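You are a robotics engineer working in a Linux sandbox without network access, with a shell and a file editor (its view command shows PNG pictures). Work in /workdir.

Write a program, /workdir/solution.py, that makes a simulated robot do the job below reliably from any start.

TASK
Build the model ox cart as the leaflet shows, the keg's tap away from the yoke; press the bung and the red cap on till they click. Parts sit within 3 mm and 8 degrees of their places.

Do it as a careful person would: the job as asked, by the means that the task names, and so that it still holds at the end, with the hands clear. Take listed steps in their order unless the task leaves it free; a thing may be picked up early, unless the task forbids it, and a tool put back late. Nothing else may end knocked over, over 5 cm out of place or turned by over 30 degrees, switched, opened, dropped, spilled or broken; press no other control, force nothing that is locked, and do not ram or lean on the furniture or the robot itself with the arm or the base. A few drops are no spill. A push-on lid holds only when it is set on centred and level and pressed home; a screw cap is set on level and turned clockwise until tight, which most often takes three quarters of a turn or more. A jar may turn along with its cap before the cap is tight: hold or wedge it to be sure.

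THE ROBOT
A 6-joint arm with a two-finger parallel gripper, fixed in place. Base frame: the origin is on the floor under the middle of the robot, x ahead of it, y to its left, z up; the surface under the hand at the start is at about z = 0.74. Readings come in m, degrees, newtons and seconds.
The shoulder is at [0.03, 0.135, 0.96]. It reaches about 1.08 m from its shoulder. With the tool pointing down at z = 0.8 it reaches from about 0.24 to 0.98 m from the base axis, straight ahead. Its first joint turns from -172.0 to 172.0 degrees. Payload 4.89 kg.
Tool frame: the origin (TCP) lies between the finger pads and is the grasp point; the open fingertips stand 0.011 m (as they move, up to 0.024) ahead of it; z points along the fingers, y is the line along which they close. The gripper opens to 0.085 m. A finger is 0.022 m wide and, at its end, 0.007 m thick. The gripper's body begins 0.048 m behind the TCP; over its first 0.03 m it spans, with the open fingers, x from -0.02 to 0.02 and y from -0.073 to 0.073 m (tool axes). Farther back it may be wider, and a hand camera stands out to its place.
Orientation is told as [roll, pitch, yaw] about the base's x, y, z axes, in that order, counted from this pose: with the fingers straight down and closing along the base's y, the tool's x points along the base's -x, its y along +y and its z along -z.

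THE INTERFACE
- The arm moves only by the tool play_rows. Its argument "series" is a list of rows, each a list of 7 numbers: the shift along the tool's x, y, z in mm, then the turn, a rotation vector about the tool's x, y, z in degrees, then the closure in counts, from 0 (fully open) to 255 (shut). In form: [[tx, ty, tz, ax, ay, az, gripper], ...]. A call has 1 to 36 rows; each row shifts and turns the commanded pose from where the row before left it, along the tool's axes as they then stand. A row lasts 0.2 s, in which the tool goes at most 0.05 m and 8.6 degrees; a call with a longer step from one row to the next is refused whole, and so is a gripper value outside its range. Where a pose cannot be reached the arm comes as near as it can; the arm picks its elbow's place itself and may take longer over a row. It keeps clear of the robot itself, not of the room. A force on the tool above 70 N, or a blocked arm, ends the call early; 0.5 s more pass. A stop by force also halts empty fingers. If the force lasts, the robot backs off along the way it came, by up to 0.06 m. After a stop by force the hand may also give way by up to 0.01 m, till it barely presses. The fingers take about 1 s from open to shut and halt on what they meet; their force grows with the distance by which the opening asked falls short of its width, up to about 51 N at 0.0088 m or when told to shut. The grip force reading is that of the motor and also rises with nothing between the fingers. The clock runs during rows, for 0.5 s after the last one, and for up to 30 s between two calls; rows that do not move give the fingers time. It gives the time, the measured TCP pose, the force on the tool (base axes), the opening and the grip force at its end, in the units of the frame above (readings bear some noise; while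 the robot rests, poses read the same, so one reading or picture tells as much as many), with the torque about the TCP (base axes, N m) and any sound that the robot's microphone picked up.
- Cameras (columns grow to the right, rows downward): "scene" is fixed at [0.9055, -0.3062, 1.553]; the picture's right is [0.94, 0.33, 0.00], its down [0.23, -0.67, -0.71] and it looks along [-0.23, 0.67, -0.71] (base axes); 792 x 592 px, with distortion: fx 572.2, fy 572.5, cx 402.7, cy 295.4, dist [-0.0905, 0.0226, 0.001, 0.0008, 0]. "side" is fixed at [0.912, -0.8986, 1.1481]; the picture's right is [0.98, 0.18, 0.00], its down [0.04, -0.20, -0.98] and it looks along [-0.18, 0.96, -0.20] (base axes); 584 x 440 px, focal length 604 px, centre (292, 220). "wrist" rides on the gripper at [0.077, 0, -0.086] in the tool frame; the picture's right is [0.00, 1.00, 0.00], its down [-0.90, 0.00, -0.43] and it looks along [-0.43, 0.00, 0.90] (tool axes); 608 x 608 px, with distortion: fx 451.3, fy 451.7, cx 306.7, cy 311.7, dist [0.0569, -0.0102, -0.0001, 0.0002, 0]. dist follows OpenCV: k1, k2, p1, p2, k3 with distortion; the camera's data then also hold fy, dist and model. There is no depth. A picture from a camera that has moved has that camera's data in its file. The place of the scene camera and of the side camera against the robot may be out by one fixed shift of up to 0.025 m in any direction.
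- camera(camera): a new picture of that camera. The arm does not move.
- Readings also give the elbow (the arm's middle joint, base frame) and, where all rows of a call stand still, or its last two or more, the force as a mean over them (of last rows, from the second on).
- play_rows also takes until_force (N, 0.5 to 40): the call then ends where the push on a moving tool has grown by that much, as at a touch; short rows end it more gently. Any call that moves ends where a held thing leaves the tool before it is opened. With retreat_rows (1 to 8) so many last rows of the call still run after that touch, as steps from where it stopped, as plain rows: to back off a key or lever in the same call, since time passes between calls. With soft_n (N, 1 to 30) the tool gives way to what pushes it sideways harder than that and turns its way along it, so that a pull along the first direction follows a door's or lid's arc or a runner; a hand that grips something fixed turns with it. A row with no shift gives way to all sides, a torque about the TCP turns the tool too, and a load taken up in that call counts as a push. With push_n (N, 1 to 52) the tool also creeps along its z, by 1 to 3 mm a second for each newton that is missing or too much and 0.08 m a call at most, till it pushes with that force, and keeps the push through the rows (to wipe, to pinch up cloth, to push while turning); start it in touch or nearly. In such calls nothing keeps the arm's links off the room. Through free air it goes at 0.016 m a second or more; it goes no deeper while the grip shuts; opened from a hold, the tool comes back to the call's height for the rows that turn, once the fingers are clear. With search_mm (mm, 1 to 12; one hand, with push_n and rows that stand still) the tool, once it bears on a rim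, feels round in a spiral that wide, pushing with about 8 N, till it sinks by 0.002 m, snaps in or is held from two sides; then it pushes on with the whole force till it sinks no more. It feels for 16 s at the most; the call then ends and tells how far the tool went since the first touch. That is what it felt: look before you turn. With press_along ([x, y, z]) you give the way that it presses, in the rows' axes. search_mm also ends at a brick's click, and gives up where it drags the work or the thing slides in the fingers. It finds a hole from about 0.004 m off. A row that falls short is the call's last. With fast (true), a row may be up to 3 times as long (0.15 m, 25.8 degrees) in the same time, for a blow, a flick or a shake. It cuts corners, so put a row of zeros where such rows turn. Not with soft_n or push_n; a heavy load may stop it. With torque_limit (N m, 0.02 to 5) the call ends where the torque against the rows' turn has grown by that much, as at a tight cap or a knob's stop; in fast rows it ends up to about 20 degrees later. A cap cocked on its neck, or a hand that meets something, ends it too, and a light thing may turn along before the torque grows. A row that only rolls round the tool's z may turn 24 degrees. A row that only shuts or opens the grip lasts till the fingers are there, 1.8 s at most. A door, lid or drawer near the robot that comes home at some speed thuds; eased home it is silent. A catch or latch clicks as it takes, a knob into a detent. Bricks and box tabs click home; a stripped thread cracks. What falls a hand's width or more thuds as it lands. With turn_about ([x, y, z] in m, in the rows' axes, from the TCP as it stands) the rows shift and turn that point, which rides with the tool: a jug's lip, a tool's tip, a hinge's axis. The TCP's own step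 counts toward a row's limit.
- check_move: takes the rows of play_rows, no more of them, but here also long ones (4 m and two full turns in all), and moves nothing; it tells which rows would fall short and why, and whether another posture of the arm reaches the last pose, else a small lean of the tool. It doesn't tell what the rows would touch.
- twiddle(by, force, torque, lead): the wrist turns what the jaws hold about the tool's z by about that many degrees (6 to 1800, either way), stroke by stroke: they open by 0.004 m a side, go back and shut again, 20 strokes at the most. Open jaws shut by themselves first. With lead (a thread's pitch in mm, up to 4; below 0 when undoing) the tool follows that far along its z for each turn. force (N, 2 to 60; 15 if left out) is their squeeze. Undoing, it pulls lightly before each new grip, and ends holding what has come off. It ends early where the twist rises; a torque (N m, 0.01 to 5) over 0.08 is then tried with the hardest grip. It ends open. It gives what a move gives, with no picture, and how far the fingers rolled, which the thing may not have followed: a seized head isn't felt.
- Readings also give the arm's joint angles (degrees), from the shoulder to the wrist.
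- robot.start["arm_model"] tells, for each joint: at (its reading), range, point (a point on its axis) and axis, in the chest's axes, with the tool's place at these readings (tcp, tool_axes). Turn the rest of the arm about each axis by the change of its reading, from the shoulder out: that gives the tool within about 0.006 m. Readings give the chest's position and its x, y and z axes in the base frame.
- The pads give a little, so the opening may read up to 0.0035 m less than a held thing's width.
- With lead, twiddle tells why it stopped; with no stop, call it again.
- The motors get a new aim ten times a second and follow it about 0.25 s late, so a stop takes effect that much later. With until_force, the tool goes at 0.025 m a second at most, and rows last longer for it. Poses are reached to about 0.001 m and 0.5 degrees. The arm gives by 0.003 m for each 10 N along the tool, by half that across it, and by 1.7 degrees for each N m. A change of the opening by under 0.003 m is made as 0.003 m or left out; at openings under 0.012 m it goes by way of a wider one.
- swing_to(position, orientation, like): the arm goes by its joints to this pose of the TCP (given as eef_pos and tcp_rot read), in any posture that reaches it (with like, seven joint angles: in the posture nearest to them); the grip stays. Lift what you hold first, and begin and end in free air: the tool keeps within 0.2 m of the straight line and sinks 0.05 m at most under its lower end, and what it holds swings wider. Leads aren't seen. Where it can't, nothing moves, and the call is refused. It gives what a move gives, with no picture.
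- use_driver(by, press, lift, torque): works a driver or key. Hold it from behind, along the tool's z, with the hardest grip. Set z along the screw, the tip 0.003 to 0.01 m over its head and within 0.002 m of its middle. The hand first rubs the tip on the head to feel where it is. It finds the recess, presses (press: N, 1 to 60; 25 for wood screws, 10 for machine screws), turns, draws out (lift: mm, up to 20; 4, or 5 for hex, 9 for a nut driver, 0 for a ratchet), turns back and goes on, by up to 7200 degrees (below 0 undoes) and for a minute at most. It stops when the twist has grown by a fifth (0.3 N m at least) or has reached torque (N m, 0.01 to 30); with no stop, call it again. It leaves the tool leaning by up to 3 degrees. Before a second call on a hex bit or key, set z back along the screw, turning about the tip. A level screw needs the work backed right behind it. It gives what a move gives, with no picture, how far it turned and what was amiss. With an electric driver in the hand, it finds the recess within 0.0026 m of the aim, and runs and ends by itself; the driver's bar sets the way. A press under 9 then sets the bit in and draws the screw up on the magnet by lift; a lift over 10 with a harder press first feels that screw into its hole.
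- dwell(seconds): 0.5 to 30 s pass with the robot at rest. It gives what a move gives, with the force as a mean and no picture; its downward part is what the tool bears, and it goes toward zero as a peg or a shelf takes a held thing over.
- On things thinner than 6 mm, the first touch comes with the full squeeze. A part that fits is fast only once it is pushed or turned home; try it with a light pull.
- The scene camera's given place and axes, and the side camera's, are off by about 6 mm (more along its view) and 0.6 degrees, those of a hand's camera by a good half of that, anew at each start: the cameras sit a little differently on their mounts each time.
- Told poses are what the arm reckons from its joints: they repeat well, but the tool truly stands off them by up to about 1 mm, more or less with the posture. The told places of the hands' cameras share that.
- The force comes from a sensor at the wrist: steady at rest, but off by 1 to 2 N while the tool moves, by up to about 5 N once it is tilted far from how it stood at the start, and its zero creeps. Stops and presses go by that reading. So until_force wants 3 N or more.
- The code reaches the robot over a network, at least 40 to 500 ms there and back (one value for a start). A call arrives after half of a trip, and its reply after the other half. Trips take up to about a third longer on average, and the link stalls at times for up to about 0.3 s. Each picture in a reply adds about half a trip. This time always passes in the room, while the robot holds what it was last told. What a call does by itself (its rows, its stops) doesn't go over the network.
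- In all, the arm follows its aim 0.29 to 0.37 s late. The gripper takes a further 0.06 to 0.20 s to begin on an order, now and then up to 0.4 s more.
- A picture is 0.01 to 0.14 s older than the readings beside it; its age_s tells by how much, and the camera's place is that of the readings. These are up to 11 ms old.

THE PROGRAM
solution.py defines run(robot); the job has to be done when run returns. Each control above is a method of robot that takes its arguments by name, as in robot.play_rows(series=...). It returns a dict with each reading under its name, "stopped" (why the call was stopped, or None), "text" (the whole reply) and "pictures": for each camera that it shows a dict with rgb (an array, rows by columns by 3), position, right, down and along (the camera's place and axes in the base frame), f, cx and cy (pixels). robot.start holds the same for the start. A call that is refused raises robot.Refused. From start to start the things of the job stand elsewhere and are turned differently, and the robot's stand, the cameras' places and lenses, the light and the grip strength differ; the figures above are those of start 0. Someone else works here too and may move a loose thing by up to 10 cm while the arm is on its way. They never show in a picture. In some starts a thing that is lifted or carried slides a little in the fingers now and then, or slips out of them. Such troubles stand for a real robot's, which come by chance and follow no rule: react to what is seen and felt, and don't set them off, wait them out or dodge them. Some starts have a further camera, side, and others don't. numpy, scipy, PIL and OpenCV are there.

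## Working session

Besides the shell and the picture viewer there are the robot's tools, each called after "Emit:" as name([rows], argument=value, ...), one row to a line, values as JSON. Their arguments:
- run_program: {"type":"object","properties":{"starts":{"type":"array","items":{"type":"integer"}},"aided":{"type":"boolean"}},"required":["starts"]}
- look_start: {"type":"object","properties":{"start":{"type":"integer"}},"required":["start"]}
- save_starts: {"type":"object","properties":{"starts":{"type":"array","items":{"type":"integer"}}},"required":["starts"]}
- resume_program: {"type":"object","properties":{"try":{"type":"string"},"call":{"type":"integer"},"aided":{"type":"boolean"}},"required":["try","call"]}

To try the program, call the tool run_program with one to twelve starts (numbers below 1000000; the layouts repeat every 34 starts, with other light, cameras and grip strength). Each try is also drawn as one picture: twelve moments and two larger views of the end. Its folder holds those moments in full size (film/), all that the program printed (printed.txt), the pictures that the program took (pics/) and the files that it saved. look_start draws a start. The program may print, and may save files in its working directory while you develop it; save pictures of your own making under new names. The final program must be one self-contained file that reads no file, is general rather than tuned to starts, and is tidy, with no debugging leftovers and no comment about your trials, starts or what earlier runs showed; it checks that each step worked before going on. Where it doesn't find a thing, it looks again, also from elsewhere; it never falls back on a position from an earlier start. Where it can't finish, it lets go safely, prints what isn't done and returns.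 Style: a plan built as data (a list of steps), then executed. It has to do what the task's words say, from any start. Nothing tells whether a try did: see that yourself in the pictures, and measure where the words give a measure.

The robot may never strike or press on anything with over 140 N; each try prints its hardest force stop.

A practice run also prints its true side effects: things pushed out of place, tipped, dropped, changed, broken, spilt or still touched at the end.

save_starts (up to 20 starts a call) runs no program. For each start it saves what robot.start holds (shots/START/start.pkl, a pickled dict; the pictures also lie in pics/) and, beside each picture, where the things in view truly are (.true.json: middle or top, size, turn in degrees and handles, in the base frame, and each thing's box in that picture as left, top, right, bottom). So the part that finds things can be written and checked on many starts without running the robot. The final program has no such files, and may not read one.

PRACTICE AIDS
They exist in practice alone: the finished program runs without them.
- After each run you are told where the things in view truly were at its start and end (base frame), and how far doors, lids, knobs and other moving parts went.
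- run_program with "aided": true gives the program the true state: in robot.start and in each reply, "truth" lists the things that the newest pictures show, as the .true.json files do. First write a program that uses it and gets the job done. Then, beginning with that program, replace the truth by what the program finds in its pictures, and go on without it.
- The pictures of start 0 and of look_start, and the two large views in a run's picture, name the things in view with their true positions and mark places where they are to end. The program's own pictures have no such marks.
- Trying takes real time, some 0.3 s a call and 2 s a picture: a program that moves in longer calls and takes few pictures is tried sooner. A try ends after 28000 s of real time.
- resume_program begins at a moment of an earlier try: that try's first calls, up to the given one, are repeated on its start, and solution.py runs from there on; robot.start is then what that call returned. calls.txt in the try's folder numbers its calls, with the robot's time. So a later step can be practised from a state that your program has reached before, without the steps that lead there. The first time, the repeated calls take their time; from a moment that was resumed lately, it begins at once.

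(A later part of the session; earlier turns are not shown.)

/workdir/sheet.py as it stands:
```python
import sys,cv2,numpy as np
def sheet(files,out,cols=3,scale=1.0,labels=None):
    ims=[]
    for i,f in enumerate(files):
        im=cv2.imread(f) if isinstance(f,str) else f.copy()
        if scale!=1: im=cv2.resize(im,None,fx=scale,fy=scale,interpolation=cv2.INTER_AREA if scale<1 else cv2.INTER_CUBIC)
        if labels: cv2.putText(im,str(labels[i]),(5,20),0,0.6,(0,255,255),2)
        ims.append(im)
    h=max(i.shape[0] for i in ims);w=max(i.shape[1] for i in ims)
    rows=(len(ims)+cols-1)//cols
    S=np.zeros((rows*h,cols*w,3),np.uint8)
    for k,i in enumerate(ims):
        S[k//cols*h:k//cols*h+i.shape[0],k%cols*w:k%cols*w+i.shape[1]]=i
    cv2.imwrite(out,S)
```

View /workdir/v/a.png

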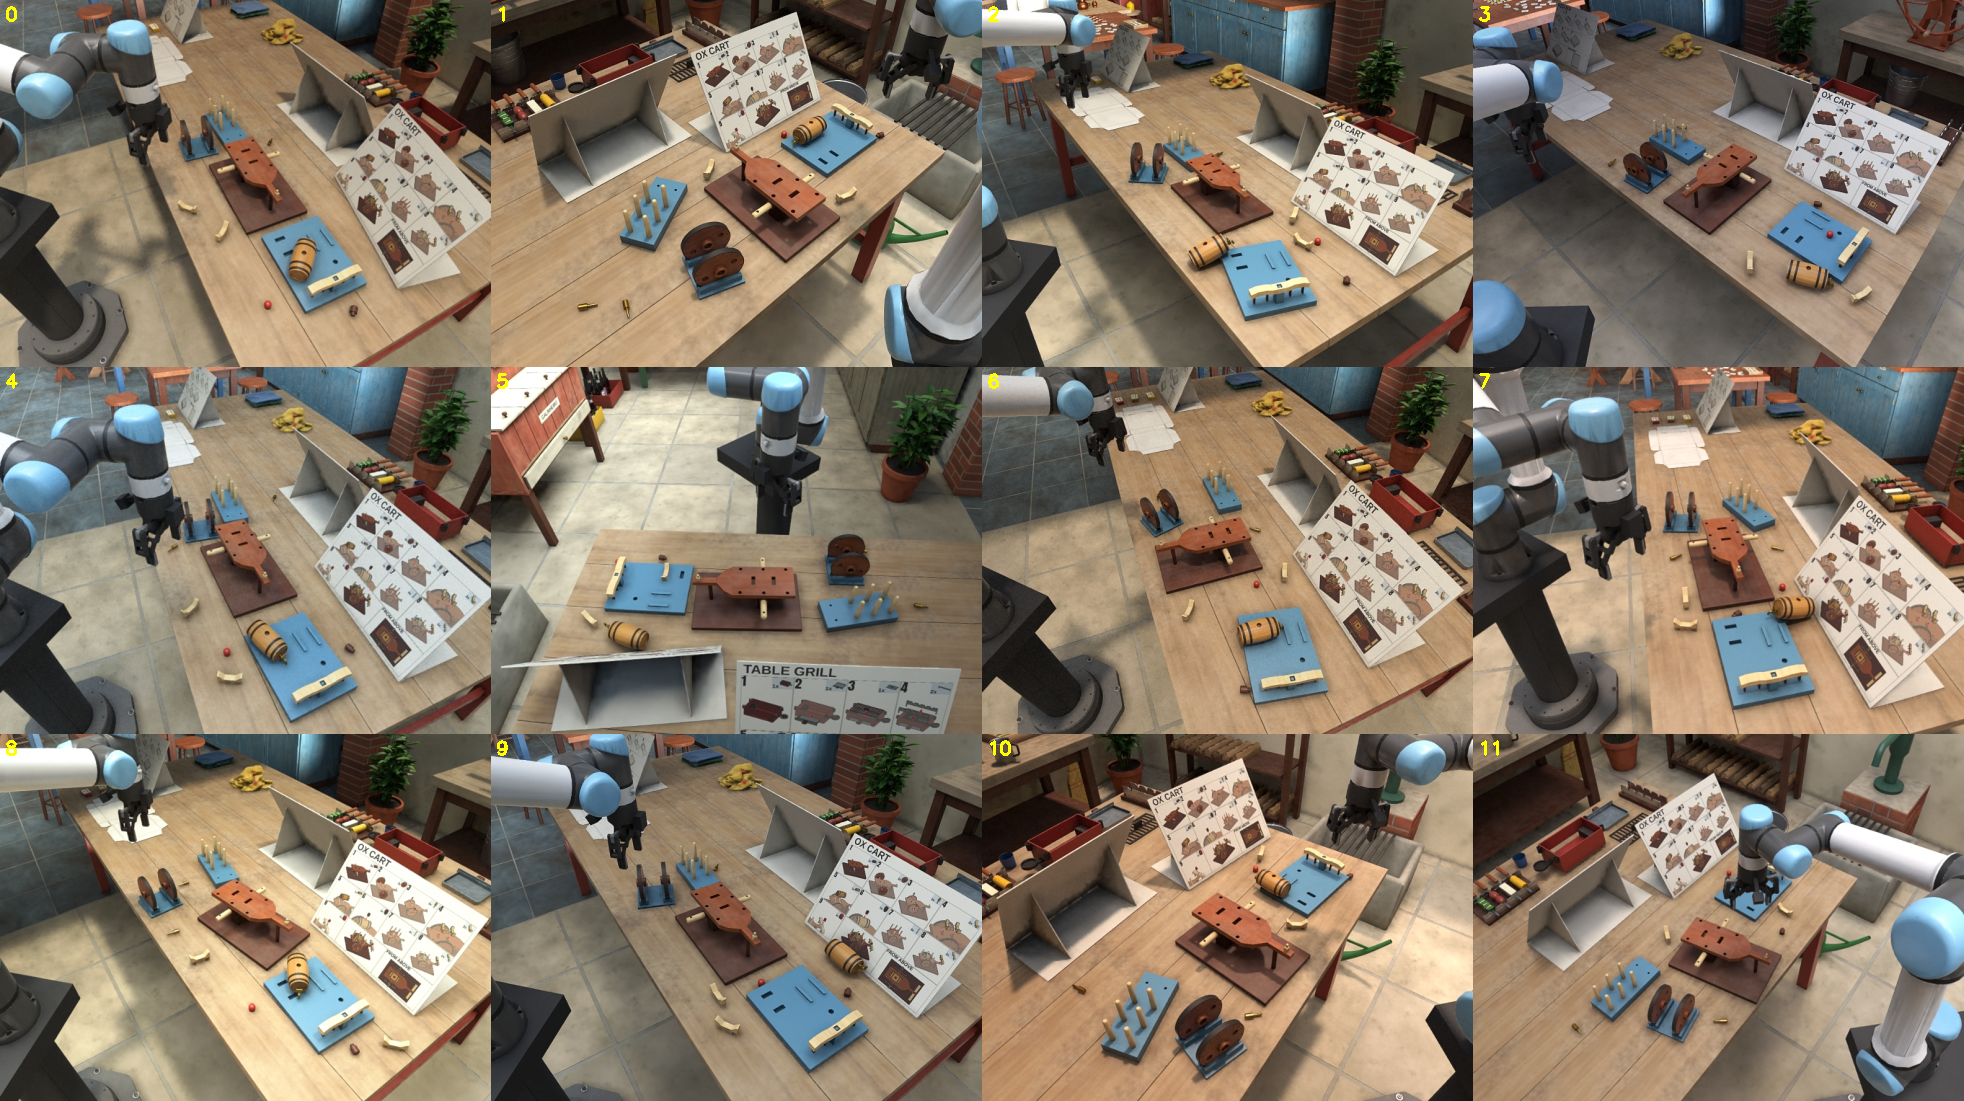

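```bash
cd /workdir; cat > truth.py <<'E'
import json,pickle,numpy as np,glob
def things(s):
    th={}
    for f in sorted(glob.glob(f'/workdir/shots/{s}/pics/*.true.json')):
        for t in json.load(open(f))['things']:
            th[(t['name'],tuple(t['centre']))]=t
    return list(th.values())
E
python3 - <<'E'
from truth import *
import collections
D=collections.defaultdict(list)
for s in range(34):
    for t in things(s): D[t['name']].append((s,t))
for n in ['linchpin','keg saddle','little keg','bung','yoke cap','yoke','cart wheel']:
    print('==',n, set(tuple(t['size']) for s,t in D[n]))
    print('; '.join(f"{s}:({t['centre'][0]:.2f},{t['centre'][1]:.2f},{t['centre'][2]:.3f}) y{t['yaw']:.0f} t{t['tilt']}" for s,t in D[n]))
print(set(k for n in D for s,t in D[n] for k in t))
E
```

```text
== linchpin {(0.013, 0.013, 0.042)}
0:(0.67,0.67,0.746) y-2 t90; 1:(0.18,0.77,0.746) y-164 t90; 1:(0.18,0.69,0.746) y114 t90; 2:(0.45,0.82,0.746) y-28 t90; 2:(0.16,0.72,0.746) y-2 t90; 3:(0.11,0.72,0.746) y-27 t90; 3:(0.35,0.94,0.746) y83 t90; 4:(0.28,0.49,0.746) y160 t90; 4:(0.49,0.90,0.746) y-170 t90; 5:(0.20,0.79,0.746) y34 t90; 5:(0.15,0.54,0.746) y-146 t90; 6:(0.17,0.69,0.746) y-158 t90; 6:(0.58,0.67,0.746) y91 t90; 7:(0.40,0.35,0.746) y-23 t90; 7:(0.65,0.56,0.746) y-77 t90; 8:(0.33,0.41,0.746) y127 t90; 8:(0.28,0.66,0.746) y132 t90; 9:(0.36,0.81,0.746) y-4 t90; 10:(0.40,0.94,0.746) y-37 t90; 10:(0.25,0.53,0.746) y179 t90; 11:(0.27,0.48,0.746) y-7 t90; 11:(0.30,0.89,0.746) y128 t90; 12:(0.45,0.28,0.746) y60 t90; 12:(0.42,0.82,0.746) y-61 t90; 13:(0.59,0.53,0.746) y2 t90; 13:(0.52,0.66,0.746) y118 t90; 14:(0.68,0.57,0.746) y-120 t90; 14:(0.39,0.57,0.746) y-18 t90; 15:(0.43,0.65,0.746) y-42 t90; 15:(0.34,0.76,0.746) y58 t90; 16:(0.26,0.38,0.746) y-157 t90; 16:(0.51,0.63,0.746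) y43 t90; 17:(0.43,0.42,0.746) y-88 t90; 17:(0.42,0.78,0.746) y-114 t90; 18:(0.52,0.85,0.746) y-4 t90; 18:(0.36,0.91,0.746) y-19 t90; 19:(0.33,0.70,0.746) y178 t90; 19:(0.25,0.73,0.746) y-169 t90; 20:(0.26,0.65,0.746) y-61 t90; 20:(0.67,0.59,0.746) y141 t90; 21:(0.29,0.66,0.746) y-8 t90; 21:(0.39,0.71,0.746) y53 t90; 22:(0.37,0.72,0.746) y168 t90; 22:(0.52,0.64,0.746) y-46 t90; 23:(0.49,0.57,0.746) y122 t90; 23:(0.60,0.79,0.746) y132 t90; 24:(0.47,0.60,0.746) y-63 t90; 24:(0.30,0.70,0.746) y106 t90; 25:(0.42,0.43,0.746) y-162 t90; 25:(0.59,0.71,0.746) y31 t90; 26:(0.11,0.67,0.746) y59 t90; 26:(0.07,0.60,0.746) y126 t90; 27:(0.15,0.60,0.746) y130 t90; 27:(0.35,0.70,0.746) y18 t90; 28:(0.26,0.38,0.746) y-160 t90; 28:(0.39,0.21,0.746) y106 t90; 29:(0.24,0.41,0.746) y79 t90; 29:(0.41,0.31,0.746) y152 t90; 30:(0.61,0.59,0.746) y-45 t90; 30:(0.66,0.63,0.746) y-165 t90; 31:(0.65,0.65,0.746) y51 t90; 31:(0.57,0.29,0.746) y-10 t90; 32:(0.51,0.36,0.746) y-120 t90; 32:(0.55,0.75,0.746) y-8 t90; 33:(0.63,0.64,0.746) y43 t90; 33:(0.43,0.92,0.746) y-93 t90
== keg saddle {(0.014, 0.058, 0.032)}
0:(0.66,0.23,0.756) y-5 t0; 0:(0.53,0.28,0.756) y-94 t0; 1:(0.61,0.55,0.756) y76 t0; 1:(0.54,0.18,0.756) y-150 t0; 2:(0.76,0.46,0.756) y-10 t0; 2:(0.79,0.34,0.756) y-123 t0; 3:(0.55,0.26,0.756) y173 t0; 3:(0.82,0.15,0.756) y-67 t0; 4:(0.47,0.28,0.756) y166 t0; 4:(0.66,0.14,0.756) y108 t0; 5:(0.96,0.18,0.756) y10 t0; 5:(0.70,0.19,0.763) y-45 t0; 6:(0.53,0.27,0.756) y-175 t0; 6:(0.74,0.51,0.756) y-163 t0; 7:(0.55,0.21,0.756) y-140 t0; 7:(0.60,0.14,0.756) y119 t0; 8:(0.45,0.32,0.756) y-53 t0; 8:(0.98,0.14,0.756) y-95 t0; 9:(0.56,0.16,0.756) y-104 t0; 9:(0.51,0.24,0.756) y44 t0; 10:(0.86,0.36,0.756) y-117 t0; 10:(0.51,0.34,0.756) y-13 t0; 11:(0.60,0.61,0.756) y96 t0; 11:(0.66,0.19,0.756) y-52 t0; 12:(0.92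,0.17,0.756) y44 t0; 12:(0.65,0.11,0.758) y99 t15; 13:(0.61,0.08,0.758) y-23 t11; 13:(0.86,0.09,0.756) y-157 t0; 14:(0.94,0.22,0.756) y-154 t0; 14:(0.89,0.04,0.756) y-76 t0; 15:(0.77,0.07,0.756) y-58 t0; 15:(0.67,0.10,0.756) y36 t0; 16:(0.85,-0.02,0.747) y57 t90; 16:(0.39,0.31,0.756) y-98 t0; 17:(0.88,0.35,0.756) y-31 t0; 17:(0.78,0.43,0.756) y54 t0; 18:(1.00,0.38,0.756) y65 t0; 18:(0.80,0.15,0.756) y-64 t0; 19:(0.66,0.51,0.747) y-116 t90; 19:(0.70,0.52,0.756) y-143 t0; 20:(0.72,0.07,0.756) y71 t0; 20:(0.99,0.25,0.756) y60 t0; 21:(0.47,0.34,0.756) y-5 t0; 21:(0.57,0.30,0.756) y35 t0; 22:(0.66,0.12,0.756) y143 t0; 22:(0.68,0.44,0.756) y105 t0; 23:(1.02,0.11,0.756) y131 t0; 23:(0.72,0.20,0.747) y-6 t90; 24:(0.74,0.20,0.756) y158 t0; 24:(0.74,0.12,0.756) y38 t0; 25:(0.88,0.41,0.756) y74 t0; 25:(0.64,0.21,0.756) y143 t0; 26:(0.83,0.23,0.756) y20 t0; 26:(0.69,0.39,0.756) y-47 t0; 27:(0.60,0.13,0.756) y-2 t0; 27:(0.85,0.05,0.756) y156 t0; 28:(0.82,0.00,0.756) y179 t0; 28:(0.62,0.12,0.756) y59 t0; 29:(0.68,0.52,0.756) y78 t0; 29:(0.54,0.12,0.756) y-110 t0; 30:(0.90,0.11,0.756) y9 t0; 30:(0.88,0.28,0.756) y-141 t0; 31:(0.98,0.06,0.756) y-38 t0; 31:(0.90,0.41,0.756) y-140 t0; 32:(0.46,0.30,0.756) y-55 t0; 32:(0.99,0.25,0.756) y-168 t0; 33:(1.01,0.19,0.756) y86 t0; 33:(0.66,0.22,0.756) y-120 t0
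== little keg {(0.124, 0.057, 0.057)}
0:(0.89,0.21,0.786) y-90 t0; 1:(0.76,0.27,0.787) y-45 t0; 2:(0.56,0.23,0.781) y-142 t17; 3:(0.70,0.21,0.768) y158 t0; 4:(0.71,0.25,0.786) y153 t0; 5:(0.91,0.30,0.769) y119 t179; 6:(0.75,0.28,0.786) y-141 t0; 7:(0.81,0.31,0.782) y53 t18; 8:(0.74,0.28,0.786) y99 t0; 9:(0.82,0.41,0.768) y136 t157; 10:(0.68,0.38,0.786) y-144 t0; 11:(0.91,0.09,0.768) y73 t0; 12:(0.67,0.24,0.786) y38 t0; 13:(0.63,0.27,0.787) y-39 t3; 14:(0.71,0.24,0.787) y-35 t0; 15:(0.56,0.17,0.768) y93 t0; 16:(0.80,0.28,0.786) y-124 t0; 17:(0.76,0.34,0.787) y-45 t0; 18:(0.68,0.24,0.768) y51 t0; 19:(0.62,0.46,0.768) y164 t180; 20:(0.85,0.26,0.787) y-39 t0; 21:(0.76,0.32,0.769) y-137 t135; 22:(0.59,0.21,0.768) y131 t0; 23:(0.85,0.34,0.788) y85 t3; 24:(0.94,0.32,0.788) y117 t2; 25:(0.80,0.38,0.787) y-45 t0; 26:(0.50,0.16,0.768) y56 t0; 27:(0.80,0.30,0.787) y-45 t0; 28:(0.66,0.19,0.786) y-55 t0; 29:(0.75,0.07,0.784) y-134 t20; 30:(0.76,0.27,0.787) y-45 t0; 31:(0.89,0.28,0.787) y-46 t0; 32:(0.75,0.48,0.768) y-154 t90; 33:(0.82,0.36,0.787) y-39 t0
== bung {(0.018, 0.018, 0.025)}
0:(1.04,0.12,0.749) y-93 t90; 1:(0.81,0.04,0.749) y115 t90; 2:(0.91,0.21,0.749) y86 t90; 3:(0.79,0.48,0.749) y-18 t90; 4:(0.90,0.33,0.749) y-25 t90; 5:(0.67,0.12,0.749) y120 t90; 6:(0.76,0.13,0.749) y20 t90; 7:(0.69,0.24,0.749) y-109 t90; 8:(0.89,0.11,0.749) y122 t90; 9:(0.83,0.32,0.749) y81 t90; 10:(0.70,0.10,0.749) y-64 t90; 11:(0.57,0.22,0.749) y-20 t90; 12:(0.74,0.01,0.749) y154 t90; 13:(0.74,0.34,0.749) y-143 t90; 14:(0.81,0.31,0.749) y-24 t90; 15:(0.76,0.39,0.749) y-47 t90; 16:(0.66,0.10,0.749) y19 t90; 17:(0.69,0.15,0.749) y-103 t90; 18:(0.96,0.15,0.749) y86 t90; 19:(0.85,0.20,0.749) y66 t90; 20:(0.92,0.31,0.749) y-150 t90; 21:(0.63,0.24,0.749) y51 t90; 22:(0.88,0.17,0.749) y-159 t90; 23:(1.03,0.20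,0.749) y-56 t90; 24:(0.81,0.51,0.749) y-56 t90; 25:(0.62,0.27,0.749) y-59 t90; 26:(0.60,0.13,0.749) y101 t90; 27:(0.92,0.28,0.749) y80 t90; 28:(0.82,0.23,0.749) y174 t90; 29:(0.74,0.29,0.749) y-177 t90; 30:(0.92,0.20,0.749) y-48 t90; 31:(0.77,0.12,0.749) y85 t90; 32:(0.73,0.11,0.749) y114 t90; 33:(0.70,0.23,0.749) y-46 t90
== yoke cap {(0.018, 0.018, 0.02)}
0:(0.84,0.07,0.750) y47 t0; 9:(0.61,0.30,0.750) y-173 t0
== yoke {(0.02, 0.144, 0.044)}
0:(0.97,0.16,0.788) y-46 t0; 1:(0.83,0.13,0.788) y-45 t0; 2:(0.75,0.10,0.788) y-63 t0; 3:(0.83,0.27,0.788) y-45 t0; 4:(0.86,0.19,0.788) y-41 t0; 5:(0.83,0.13,0.788) y-45 t0; 6:(0.86,0.18,0.788) y-58 t0; 7:(0.87,0.10,0.788) y-45 t0; 8:(0.86,0.16,0.788) y-48 t0; 9:(0.80,0.17,0.788) y-45 t0; 10:(0.74,0.18,0.788) y-53 t0; 11:(0.84,0.21,0.788) y-46 t0; 12:(0.80,0.11,0.788) y-48 t0; 13:(0.74,0.12,0.788) y-40 t0; 14:(0.81,0.12,0.788) y-35 t0; 15:(0.79,0.20,0.788) y-42 t0; 16:(0.91,0.10,0.788) y-33 t0; 17:(0.83,0.20,0.788) y-45 t0; 18:(0.94,0.24,0.788) y-45 t0; 19:(0.81,0.25,0.788) y-49 t0; 20:(0.93,0.13,0.788) y-39 t0; 21:(0.87,0.08,0.788) y-52 t0; 22:(0.83,0.20,0.788) y-45 t0; 23:(0.94,0.17,0.788) y-45 t0; 24:(1.01,0.16,0.788) y-49 t0; 25:(0.87,0.24,0.788) y-45 t0; 26:(0.76,0.13,0.788) y-45 t0; 27:(0.87,0.17,0.788) y-45 t0; 28:(0.80,0.10,0.788) y-45 t0; 29:(0.87,0.10,0.788) y-45 t0; 30:(0.83,0.13,0.788) y-45 t0; 31:(0.95,0.14,0.788) y-46 t0; 32:(0.90,0.13,0.788) y-45 t0; 33:(0.91,0.23,0.788) y-39 t0
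== cart wheel {(0.116, 0.116, 0.03)}
0:(0.40,0.53,0.805) y-50 t90; 0:(0.46,0.58,0.805) y-50 t90; 1:(0.26,0.49,0.805) y-63 t90; 1:(0.33,0.53,0.805) y-63 t90; 2:(0.20,0.62,0.805) y-83 t90; 2:(0.27,0.63,0.805) y-83 t90; 3:(0.22,0.61,0.805) y-38 t90; 3:(0.27,0.67,0.805) y-38 t90; 4:(0.29,0.59,0.805) y-53 t90; 4:(0.35,0.63,0.805) y-53 t90; 5:(0.24,0.52,0.805) y-44 t90; 5:(0.29,0.58,0.805) y-44 t90; 6:(0.24,0.54,0.805) y-29 t90; 6:(0.28,0.61,0.805) y-29 t90; 7:(0.27,0.49,0.805) y-58 t90; 7:(0.33,0.53,0.805) y-58 t90; 8:(0.21,0.52,0.805) y-42 t90; 8:(0.26,0.58,0.805) y-42 t90; 9:(0.17,0.59,0.805) y-67 t90; 9:(0.24,0.62,0.805) y-67 t90; 10:(0.17,0.62,0.805) y-62 t90; 10:(0.23,0.65,0.805) y-62 t90; 11:(0.27,0.58,0.805) y-33 t90; 11:(0.31,0.65,0.805) y-33 t90; 12:(0.24,0.52,0.805) y-35 t90; 12:(0.29,0.58,0.805) y-35 t90; 13:(0.16,0.56,0.805) y-57 t90; 13:(0.22,0.60,0.805) y-57 t90; 14:(0.21,0.50,0.805) y-68 t90; 14:(0.28,0.53,0.805) y-68 t90; 15:(0.17,0.48,0.805) y-47 t90; 15:(0.23,0.54,0.805) y-47 t90; 16:(0.29,0.50,0.805) y-48 t90; 16:(0.35,0.55,0.805) y-48 t90; 17:(0.24,0.51,0.805) y-45 t90; 17:(0.30,0.56,0.805) y-45 t90; 18:(0.33,0.58,0.805) y-57 t90; 18:(0.39,0.62,0.805) y-57 t90; 19:(0.18,0.59,0.805) y-36 t90; 19:(0.23,0.65,0.805) y-36 t90; 20:(0.30,0.50,0.805) y-45 t90; 20:(0.36,0.56,0.805) y-45 t90; 21:(0.33,0.52,0.805) y-52 t90; 21:(0.39,0.56,0.805) y-52 t90; 22:(0.19,0.58,0.805) y-51 t90; 22:(0.25,0.63,0.805) y-51 t90; 23:(0.33,0.57,0.805) y-25 t90; 23:(0.36,0.64,0.805) y-25 t90; 24:(0.34,0.49,0.805) y-44 t90; 24:(0.40,0.54,0.805) y-44 t90; 25:(0.30,0.61,0.805) y-45 t90; 25:(0.35,0.66,0.805) y-45 t90; 26:(0.19,0.54,0.805) y-43 t90; 26:(0.24,0.59,0.805) y-43 t90; 27:(0.26,0.53,0.805) y-52 t90; 27:(0.32,0.57,0.805) y-52 t90; 28:(0.19,0.51,0.805) y-74 t90; 28:(0.27,0.53,0.805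) y-74 t90; 29:(0.28,0.47,0.805) y-36 t90; 29:(0.33,0.53,0.805) y-36 t90; 30:(0.22,0.54,0.805) y-59 t90; 30:(0.28,0.58,0.805) y-59 t90; 31:(0.39,0.51,0.805) y-15 t90; 31:(0.41,0.58,0.805) y-15 t90; 32:(0.34,0.40,0.805) y-38 t90; 32:(0.39,0.46,0.805) y-38 t90; 33:(0.31,0.59,0.805) y-26 t90; 33:(0.35,0.66,0.805) y-26 t90
{'name', 'size', 'foot_top_z', 'centre', 'yaw', 'box', 'tilt'}
```

```bash
cd /workdir; python3 - <<'E'
from truth import *
import collections
D=collections.defaultdict(list)
for s in range(40):
    for t in things(s): D[t['name']].append((s,t))
print({k:len(v) for k,v in D.items()})
for n in D:
  if n not in ['linchpin','keg saddle','little keg','bung','yoke','cart wheel','stake','cart frame']:
    print('==',n, set(tuple(t['size']) for s,t in D[n]))
    print('; '.join(f"{s}:({t['centre'][0]:.2f},{t['centre'][1]:.2f},{t['centre'][2]:.3f}) y{t['yaw']:.0f} t{t['tilt']}" for s,t in D[n]))
for s in range(34):
    st=[t for t in things(s) if t['name']=='stake']
    print(s,len(st),np.round(np.mean([t['centre'] for t in st],0),3),set(t['yaw'] for t in st),set(t['tilt'] for t in st), end=' | ')
E
python3 -c "
from sheet import *
sheet([f'shots/{i}/pics/000_scene.png' for i in range(12,24)],'v/a.png',4,0.62,list(range(12,24)))
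"
```

```text
{'cart frame': 40, 'cart wheel': 80, 'linchpin': 78, 'stake': 240, 'keg saddle': 80, 'little keg': 40, 'yoke': 40, 'bung': 40, 'yoke cap': 2}
== yoke cap {(0.018, 0.018, 0.02)}
0:(0.84,0.07,0.750) y47 t0; 9:(0.61,0.30,0.750) y-173 t0
0 6 [0.464 0.703 0.799] {-45.0} {0} | 1 6 [0.418 0.679 0.799] {-14.0} {0} | 2 6 [0.304 0.8   0.799] {-44.0} {0} | 3 6 [0.313 0.826 0.799] {-44.0} {0} | 4 6 [0.328 0.796 0.799] {-49.0} {0} | 5 6 [0.339 0.695 0.799] {-33.0} {0} | 6 6 [0.371 0.827 0.799] {-47.0} {0} | 7 6 [0.433 0.705 0.799] {-26.0} {0} | 8 6 [0.368 0.796 0.799] {-55.0} {0} | 9 6 [0.303 0.744 0.799] {-50.0} {0} | 10 6 [0.266 0.799 0.799] {-30.0} {0} | 11 6 [0.39  0.772 0.799] {-45.0} {0} | 12 6 [0.327 0.696 0.799] {-51.0} {0} | 13 6 [0.316 0.78  0.799] {-19.0} {0} | 14 6 [0.339 0.747 0.799] {-33.0} {0} | 15 6 [0.24  0.711 0.799] {-61.0} {0} | 16 6 [0.368 0.696 0.799] {-58.0} {0} | 17 6 [0.298 0.775 0.799] {-59.0} {0} | 18 6 [0.395 0.778 0.799] {-48.0} {0} | 19 6 [0.349 0.87  0.799] {-8.0} {0} | 20 6 [0.422 0.78  0.799] {-33.0} {0} | 21 6 [0.507 0.779 0.799] {-50.0} {0} | 22 6 [0.421 0.842 0.799] {-28.0} {0} | 23 6 [0.414 0.746 0.799] {-39.0} {0} | 24 6 [0.485 0.777 0.799] {-63.0} {0} | 25 6 [0.422 0.839 0.799] {-8.0} {0} | 26 6 [0.262 0.752 0.799] {-39.0} {0} | 27 6 [0.384 0.816 0.799] {-57.0} {0} | 28 6 [0.424 0.726 0.799] {-52.0} {0} | 29 6 [0.456 0.727 0.799] {-71.0} {0} | 30 6 [0.34  0.731 0.799] {-49.0} {0} | 31 6 [0.443 0.757 0.799] {-48.0} {0} | 32 6 [0.39  0.702 0.799] {-51.0} {0} | 33 6 [0.396 0.785 0.799] {-45.0} {0} | 
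```

View /workdir/v/a.png

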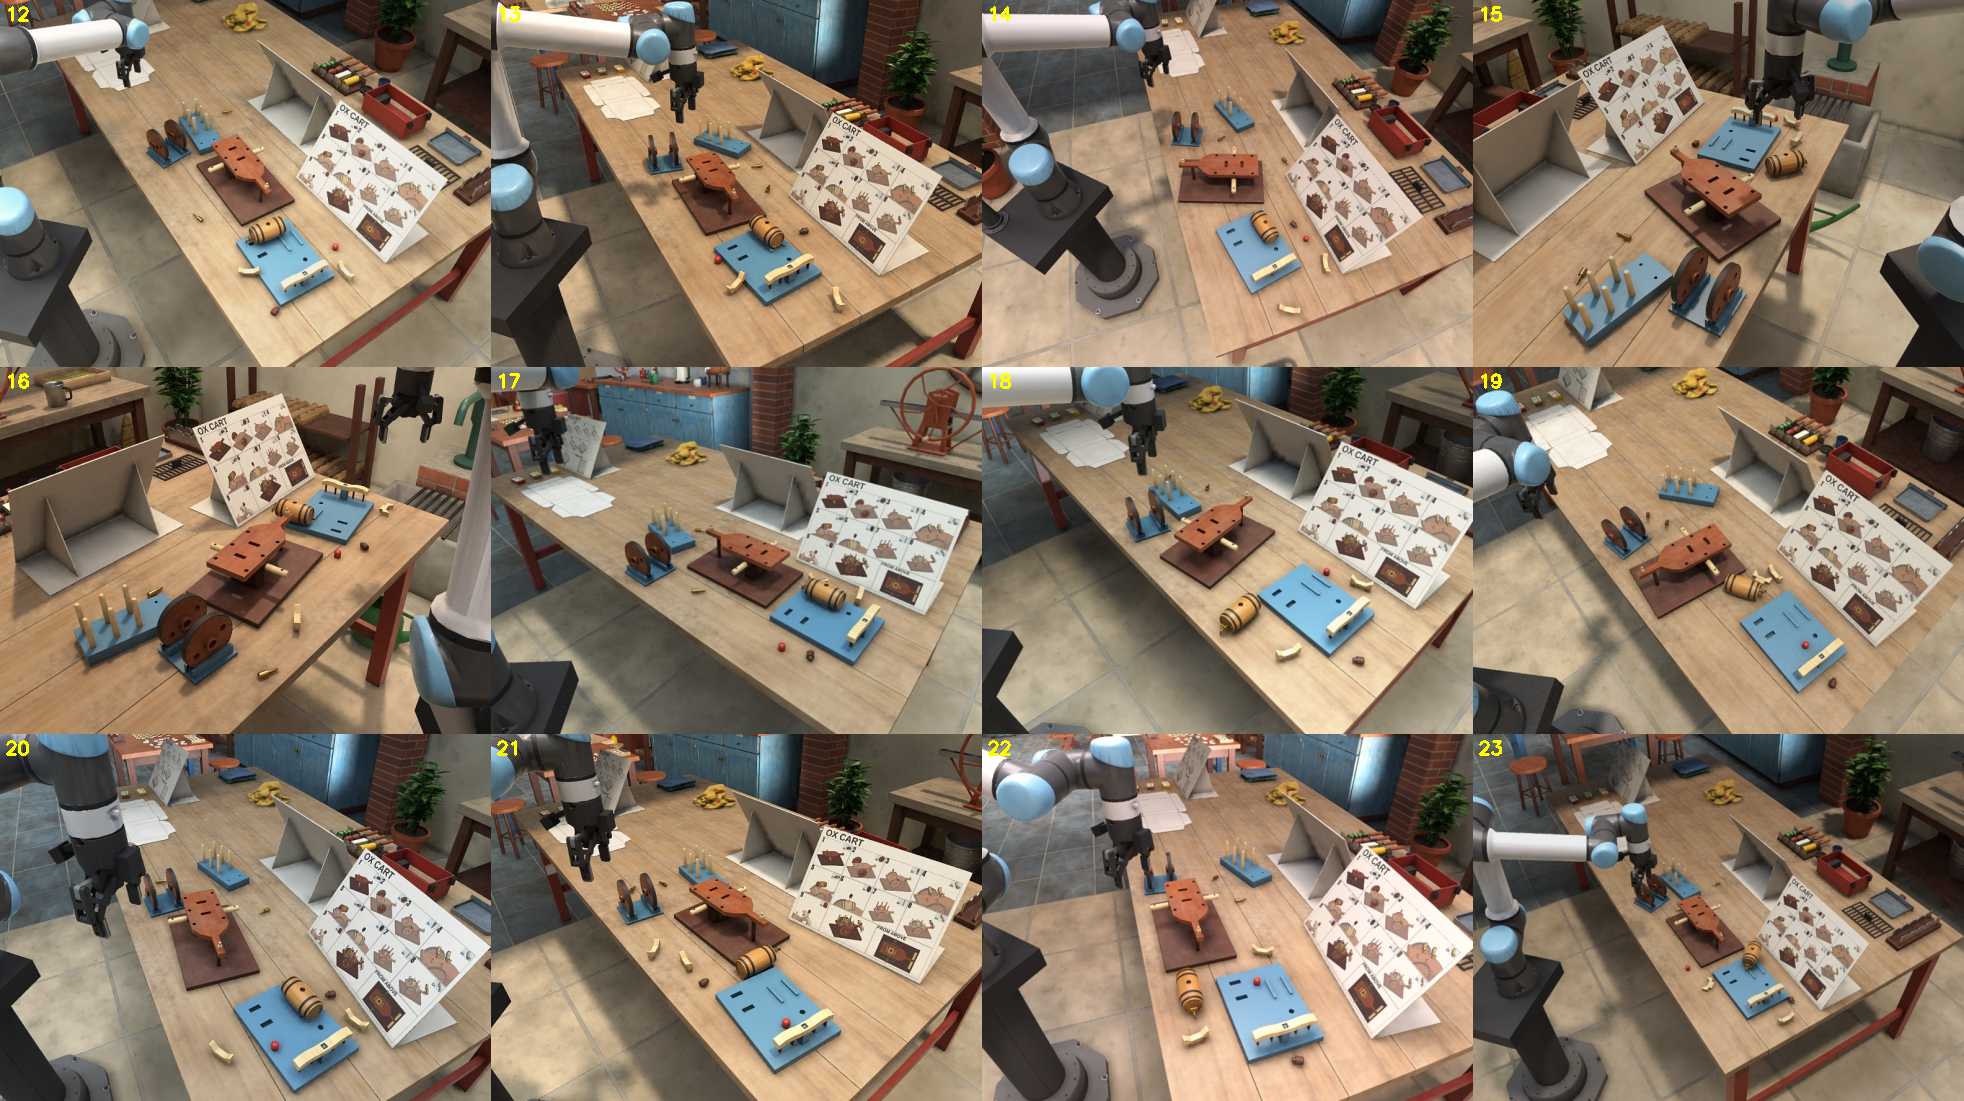

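```bash
cd /workdir; cat > solution.py <<'E'
import numpy as np, pickle, time
from scipy.spatial.transform import Rotation as Rot
R0=np.diag([-1.,1,-1])
def rpy2R(r): return Rot.from_euler('xyz',r,degrees=True).as_matrix()@R0
def R2rpy(R): return Rot.from_matrix(R@R0.T).as_euler('xyz',degrees=True)
CAMP=np.array([0.077,0,-0.086]); CAMR=np.array([[0,1,0],[-0.9022,0,-0.4313],[-0.4313,0,0.9022]]).T
def campose(eye,target,down):
    a=np.array(target,float)-eye; a/=np.linalg.norm(a)
    d=np.array(down,float); d-=a*(d@a); d/=np.linalg.norm(d)
    r=np.cross(d,a)
    R=np.c_[r,d,a]@CAMR.T
    return np.array(eye)-R@CAMP,R
def run(robot):
    print([m for m in dir(robot) if not m.startswith('_')])
    log=[]
    def look(eye,target,down):
        p,R=campose(np.array(eye,float),target,down)
        t=time.time()
        try:
            r=robot.swing_to(position=p.tolist(),orientation=R2rpy(R).tolist())
        except robot.Refused as e:
            print('refused',e); return
        print(r['text'],time.time()-t); t=time.time()
        r=robot.camera(camera='wrist'); print(r['text'],time.time()-t)
        log.append(r)
    r=robot.play_rows(series=[[0,0,-40,0,0,0,0]]*2); print(r['text'], list(r['pictures']), r.keys())
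    r=robot.check_move(series=[[0,0,-40,0,0,0,0]]*2); print(r)
    look([0.88,0.28,1.12],[1.05,0.45,0.85],[0,0,-1])
    look([0.60,0.35,1.15],[0.685,0.431,0.8],[0.7,0.7,0])
    look([0.38,0.5,1.12],[0.43,0.55,0.8],[0.7,0.7,0])
    look([0.80,0.17,1.12],[0.9,0.19,0.8],[1,0,0])
    pickle.dump(log,open('log.pkl','wb'))
E
python3 - <<'E'
import pickle,numpy as np
d=pickle.load(open('/workdir/shots/0/start.pkl','rb'))
p=d['pictures']['scene']
def hit(u,v,z):
    x=(u-p['cx'])/p['f'];y=(v-p['cy'])/p['f']
    r=x*p['right']+y*p['down']+p['along']
    return p['position']+r*(z-p['position'][2])/r[2]
print(hit(542,285,.745),hit(640,462,.745))
E
```

```text
[0.89777482 0.58211399 0.745     ] [1.10643167 0.2356347  0.745     ]
```

```bash
cd /workdir; python3 - <<'E'
s=open('solution.py').read()
s=s.replace("    look([0.88,0.28,1.12],[1.05,0.45,0.85],[0,0,-1])\n","""    look([0.80,0.29,1.08],[1.06,0.44,0.82],[0,0,-1])
    look([0.83,0.42,1.05],[1.02,0.53,0.86],[0,0,-1])
    look([0.91,0.26,1.05],[1.10,0.37,0.86],[0,0,-1])
    look([0.80,0.40,0.99],[0.99,0.51,0.79],[0,0,-1])
    look([0.88,0.25,0.99],[1.07,0.35,0.79],[0,0,-1])
""")
open('solution.py','w').write(s)
E
```

```text
(no output)
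```

Emit:
run_program(starts=[0], aided=true)

```text
start 0: the program ran to its end; ended at 21 s after 18 calls; force stops 0; side effects: none; picture: runs/004_start0/film.png
truly, at the start (base frame, m): cart frame middle [0.685, 0.431, 0.803], turned -47.0 degrees; cart wheel middle [0.401, 0.529, 0.805], turned -50.0 degrees; cart wheel middle [0.46, 0.578, 0.805], turned -50.0 degrees; linchpin middle [0.665, 0.67, 0.746], turned -2.0 degrees; stake middle [0.447, 0.756, 0.799], turned -45.0 degrees; stake middle [0.482, 0.721, 0.799], turned -45.0 degrees; stake middle [0.517, 0.685, 0.799], turned -45.0 degrees; stake middle [0.411, 0.721, 0.799], turned -45.0 degrees; stake middle [0.446, 0.685, 0.799], turned -45.0 degrees; stake middle [0.482, 0.65, 0.799], turned -45.0 degrees; keg saddle middle [0.655, 0.23, 0.756], turned -5.0 degrees; keg saddle middle [0.525, 0.278, 0.756], turned -94.0 degrees; little keg middle [0.888, 0.209, 0.786], turned -90.0 degrees; yoke middle [0.975, 0.157, 0.788], turned -46.0 degrees; bung middle [1.036, 0.118, 0.749], turned -93.0 degrees; yoke cap middle [0.837, 0.069, 0.75], turned 47.0 degrees
truly, at the end (base frame, m): cart frame middle [0.685, 0.431, 0.803], turned -47.0 degrees; cart wheel middle [0.401, 0.529, 0.805], turned -50.0 degrees; cart wheel middle [0.46, 0.578, 0.805], turned -50.0 degrees; stake middle [0.447, 0.756, 0.799], turned -45.0 degrees; stake middle [0.482, 0.721, 0.799], turned -45.0 degrees; stake middle [0.517, 0.685, 0.799], turned -45.0 degrees; stake middle [0.411, 0.721, 0.799], turned -45.0 degrees; stake middle [0.446, 0.685, 0.799], turned -45.0 degrees; stake middle [0.482, 0.65, 0.799], turned -45.0 degrees; keg saddle middle [0.655, 0.23, 0.756], turned -5.0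 degrees; keg saddle middle [0.525, 0.278, 0.756], turned -94.0 degrees; little keg middle [0.888, 0.209, 0.786], turned -90.0 degrees; yoke middle [0.975, 0.157, 0.788], turned -46.0 degrees; bung middle [1.036, 0.118, 0.749], turned -93.0 degrees; yoke cap middle [0.837, 0.069, 0.75], turned 47.0 degrees; parts board middle [0.91, 0.226, 0.772], turned -46.0 degrees

t: 8.8
eef_pos: [0.9643, 0.2912, 0.9533]
tcp_rot: [-0.7, 74.8, -150.6]
contact_force: [0.1, 0.0, -1.2]
wrist_torque: [-0.08, -0.06, -0.07]
gripper_width: 0.0851
grip_force: 0.1
joint angles: [3.3, 56.9, 0.0, 44.8, -5.2, -64.1, -7.4]
elbow: [0.4151, 0.0269, 1.1919]
chest position: [0.0001, -0.0001, 0.9602]
chest axes: [[1.0, -0.0003, 0.0], [0.0003, 1.0, 0.0], [0.0, 0.0, 1.0]] 0.7445018291473389
taken 0.6820015907287598
t: 10.4
eef_pos: [0.8521, 0.4306, 0.8915]
tcp_rot: [0.2, 73.3, -149.7]
contact_force: [0.1, -0.7, -0.7]
wrist_torque: [-0.06, -0.02, 0.04]
gripper_width: 0.0851
grip_force: 0.0
joint angles: [16.4, 51.4, 0.0, 64.1, 8.3, -77.0, -4.1]
elbow: [0.3759, 0.1009, 1.2251]
chest position: [-0.0001, 0.0, 0.9602]
chest axes: [[1.0, 0.0002, 0.0], [-0.0002, 1.0, 0.0], [0.0, 0.0, 1.0]] 0.7864680290222168
taken 0.655789852142334
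t: 12.0
eef_pos: [0.9327, 0.2769, 0.8911]
tcp_rot: [0.0, 72.6, -152.2]
contact_force: [0.2, -0.4, -0.6]
wrist_torque: [-0.12, 0.01, -0.01]
gripper_width: 0.0851
grip_force: 0.0
joint angles: [3.0, 54.5, 0.0, 57.8, 3.3, -66.5, -7.9]
elbow: [0.4051, 0.025, 1.2069]
chest position: [0.0001, -0.0001, 0.9602]
chest axes: [[1.0, -0.0003, -0.0001], [0.0003, 1.0, 0.0], [0.0001, 0.0, 1.0]] 0.9010069370269775
taken 0.6425900459289551
t: 16.4
eef_pos: [0.6476, 0.3959, 1.0557]
tcp_rot: [-0.4, 6.8, 44.9]
contact_force: [-1.5, -0.9, -0.2]
wrist_torque: [0.14, -0.22, -0.01]
gripper_width: 0.0851
grip_force: 0.0
joint angles: [24.1, 33.2, 0.0, 58.0, 85.0, 92.8, -20.7]
elbow: [0.27, 0.101, 1.316]
chest position: [0.0, 0.0, 0.9602]
chest axes: [[1.0, 0.0, 0.0], [0.0, 1.0, 0.0], [0.0, 0.0, 1.0]] 2.0344455242156982
taken 0.9391505718231201
t: 18.1
eef_pos: [0.4186, 0.5392, 1.0189]
tcp_rot: [-0.3, 13.1, 45.0]
contact_force: [-1.0, -1.0, 0.5]
wrist_torque: [0.18, -0.15, -0.01]
gripper_width: 0.0851
grip_force: 0.0
joint angles: [44.6, 28.6, 0.0, 69.6, 85.2, 90.4, -0.4]
elbow: [0.1999, 0.1479, 1.333]
chest position: [-0.0001, 0.0, 0.9602]
chest axes: [[1.0, 0.0003, 0.0], [-0.0003, 1.0, 0.0], [0.0, 0.0, 1.0]] 0.7485063076019287
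taken 0.6719152927398682
t: 20.6
eef_pos: [0.864, 0.1749, 1.024]
tcp_rot: [3.8, 8.1, 0.6]
contact_force: [-0.7, -0.2, 0.6]
wrist_torque: [0.04, -0.08, -0.02]
gripper_width: 0.0851
grip_force: 0.0
joint angles: [1.7, 58.9, 0.0, 16.7, 67.5, 86.1, 1.1]
elbow: [0.4242, 0.0182, 1.1789]
chest position: [0.0, -0.0001, 0.9602]
chest axes: [[1.0, -0.0004, 0.0], [0.0004, 1.0, 0.0], [0.0, 0.0, 1.0]] 1.1196646690368652
taken 0.7593138217926025
```

```bash
cd /workdir; ls -R runs/004_start0; head -60 runs/004_start0/printed.txt | cut -c1-400; cat runs/004_start0/calls.txt
```

```text
runs/004_start0:
calls.txt
film
film.png
log.pkl
pics
printed.txt
solution.py

runs/004_start0/film:
00_0s.png
01_0s.png
02_5s.png
03_5s.png
04_5s.png
05_11s.png
06_11s.png
07_16s.png
08_16s.png
09_16s.png
10_21s.png
11_21s.png

runs/004_start0/pics:
000_scene.json
000_scene.png
000_side.json
000_side.png
000_wrist.json
000_wrist.png
005_wrist.json
005_wrist.png
007_wrist.json
007_wrist.png
009_wrist.json
009_wrist.png
011_wrist.json
011_wrist.png
014_wrist.json
014_wrist.png
017_wrist.json
017_wrist.png
019_wrist.json
019_wrist.png
021_wrist.json
021_wrist.png
['Refused', 'start']
t: 1.2
eef_pos: [0.4901, 0.2342, 1.0871]
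tcp_rot: [0.0, -0.1, 0.0]
contact_force: [-0.3, -0.7, -0.1]
wrist_torque: [0.1, -0.05, -0.01]
gripper_width: 0.0851
grip_force: 0.0
joint angles: [12.7, -2.3, 0.0, 100.5, 98.3, 90.0, 12.7]
elbow: [0.0422, 0.0028, 1.385]
joints allow a turn about the tool's z of: [160.0, -180.0]
chest position: [0.0, 0.0, 0.9602]
chest axes: [[1.0, 0.0, 0.0], [0.0, 1.0, 0.0], [0.0, 0.0, 1.0]] [] dict_keys(['stopped', 'text', 't', 'eef_pos', 'tcp_rot', 'contact_force', 'wrist_torque', 'gripper_width', 'grip_force', 'joint angles', 'elbow', "joints allow a turn about the tool's z of", 'chest position', 'chest axes', 'truth', 'pictures'])
{'stopped': None, 'text': 'every row is in reach', 'every row is in reach': '', 'truth': [{'name': 'cart frame', 'centre': [0.685, 0.431, 0.803], 'size': [0.31, 0.21, 0.126], 'yaw': -47.0, 'tilt': 0, 'foot_top_z': [0.74, 0.866]}, {'name': 'cart wheel', 'centre': [0.401, 0.529, 0.805], 'size': [0.116, 0.116, 0.03], 'yaw': -50.0, 'tilt': 90, 'foot_top_z': [0.737, 0.873]}, {'name': 'cart wheel', 'cen
t: 5.5
eef_pos: [0.854, 0.3214, 0.9831]
tcp_rot: [-0.5, 74.9, -150.5]
contact_force: [-0.4, -0.4, -0.5]
wrist_torque: [-0.11, -0.01, -0.04]
gripper_width: 0.0851
grip_force: 0.1
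joint angles: [6.7, 40.3, 0.0, 71.0, 4.9, -67.4, -6.3]
elbow: [0.3321, 0.039, 1.2839]
chest position: [0.0, 0.0, 0.9602]
chest axes: [[1.0, 0.0, 0.0], [0.0, 1.0, 0.0], [0.0, 0.0, 1.0]] 2.1390552520751953
taken 1.1183960437774658
t: 7.2
eef_pos: [0.8841, 0.4515, 0.9529]
tcp_rot: [-0.6, 74.8, -150.6]
contact_force: [-0.2, -0.2, -1.0]
wrist_torque: [-0.09, -0.08, -0.05]
gripper_width: 0.0851
grip_force: 0.0
joint angles: [17.3, 53.4, 0.0, 51.5, -0.6, -77.8, -3.2]
elbow: [0.3841, 0.108, 1.2132]
chest position: [0.0, 0.0001, 0.9602]
chest axes: [[1.0, 0.0002, 0.0], [-0.0002, 1.0, 0.0], [0.0, 0.0, 1.0]] 0.7811312675476074
taken 0.6900091171264648
t: 8.8
eef_pos: [0.9643, 0.2912, 0.9533]
tcp_rot: [-0.7, 74.8, -150.6]
contact_force: [0.1, 0.0, -1.2]
wrist_torque: [-0.08, -0.06, -0.07]
gripper_width: 0.0851
grip_force: 0.1
joint angles: [3.3, 56.9, 0.0, 44.8, -5.2, -64.1, -7.4]
elbow: [0.4151, 0.0269, 1.1919]
chest position: [0.0001, -0.0001, 0.9602]
chest axes: [[1.0, -0.0003, 0.0], [0.0003, 1.0, 0.0], [0.0, 0.0, 1.0]] 0.7445018291473389
taken 0.6820015907287598
t: 10.4
eef_pos: [0.8521, 0.4306, 0.8915]
tcp_rot: [0.2, 73.3, -149.7]
contact_force: [0.1, -0.7, -0.7]
wrist_torque: [-0.06, -0.02, 0.04]
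gripper_width: 0.0851
grip_force: 0.0
joint angles: [16.4, 51.4, 0.0, 64.1, 8.3, -77.0, -4.1]
elbow: [0.3759, 0.1009, 1.2251]
chest position: [-0.0001, 0.0, 0.9602]
1 1.2 s play_rows
2 1.4 s check_move
3 5.5 s swing_to
4 5.7 s camera
5 7.2 s swing_to
6 7.3 s camera
7 8.8 s swing_to
8 8.9 s camera
9 10.4 s swing_to
10 10.6 s camera
11 12.0 s swing_to
12 12.2 s camera
13 16.4 s swing_to
14 16.6 s camera
15 18.1 s swing_to
16 18.3 s camera
17 20.6 s swing_to
18 20.8 s camera
```

View /workdir/runs/004_start0/film.png

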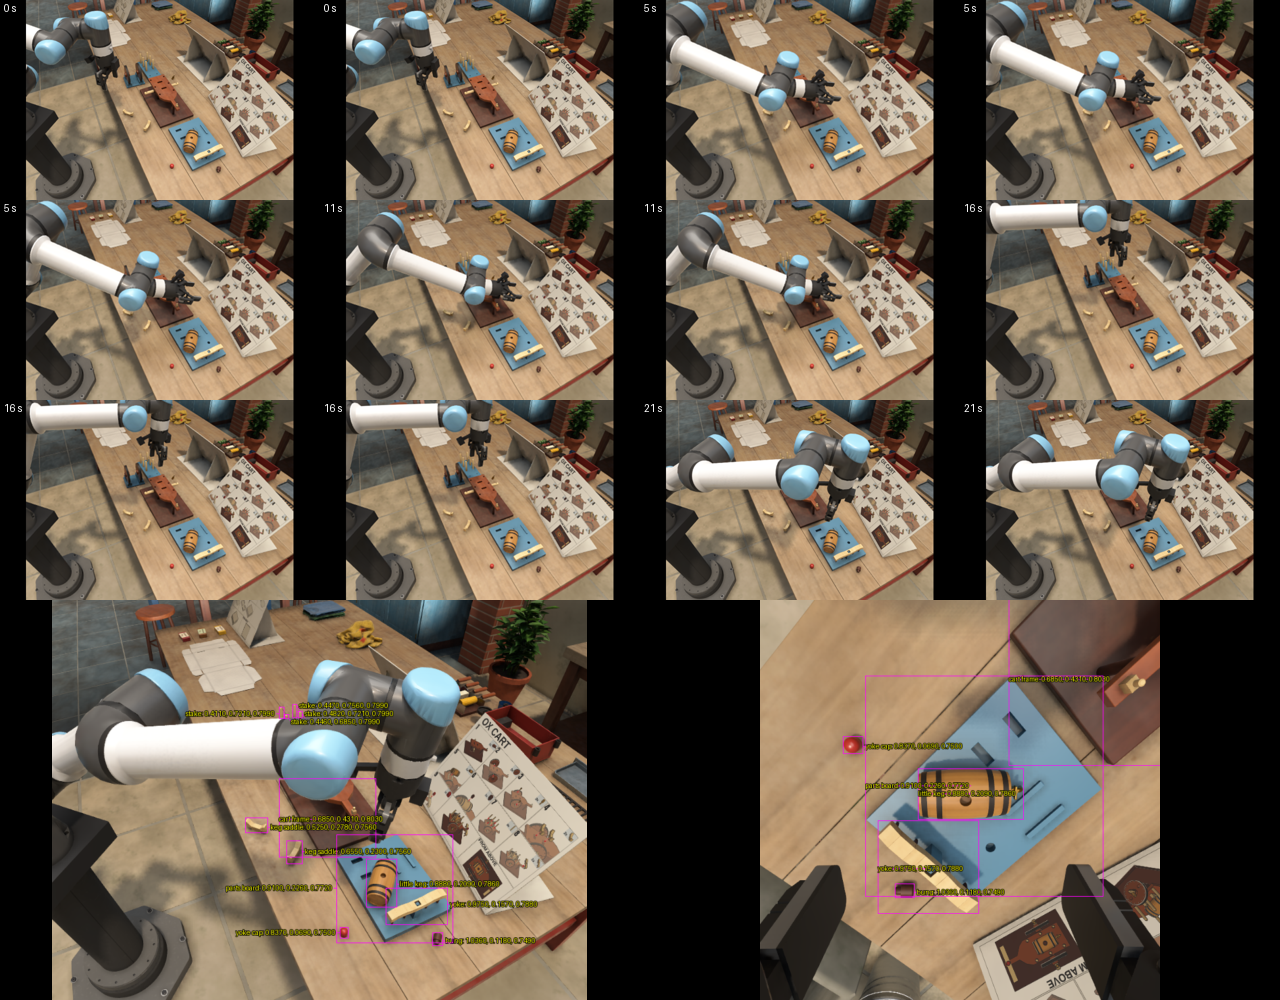

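```bash
cd /workdir; python3 -c "
from sheet import *
P='runs/004_start0/pics/'
ims=[cv2.imread(P+f'{i:03d}_wrist.png')[::-1,::-1] for i in (7,9,11,14)]
ims=[cv2.imread(P+f'{i:03d}_wrist.png') for i in (7,9,11,14)]
sheet(ims,'v/a.png',2,1.6)
"
```

```text
(no output)
```

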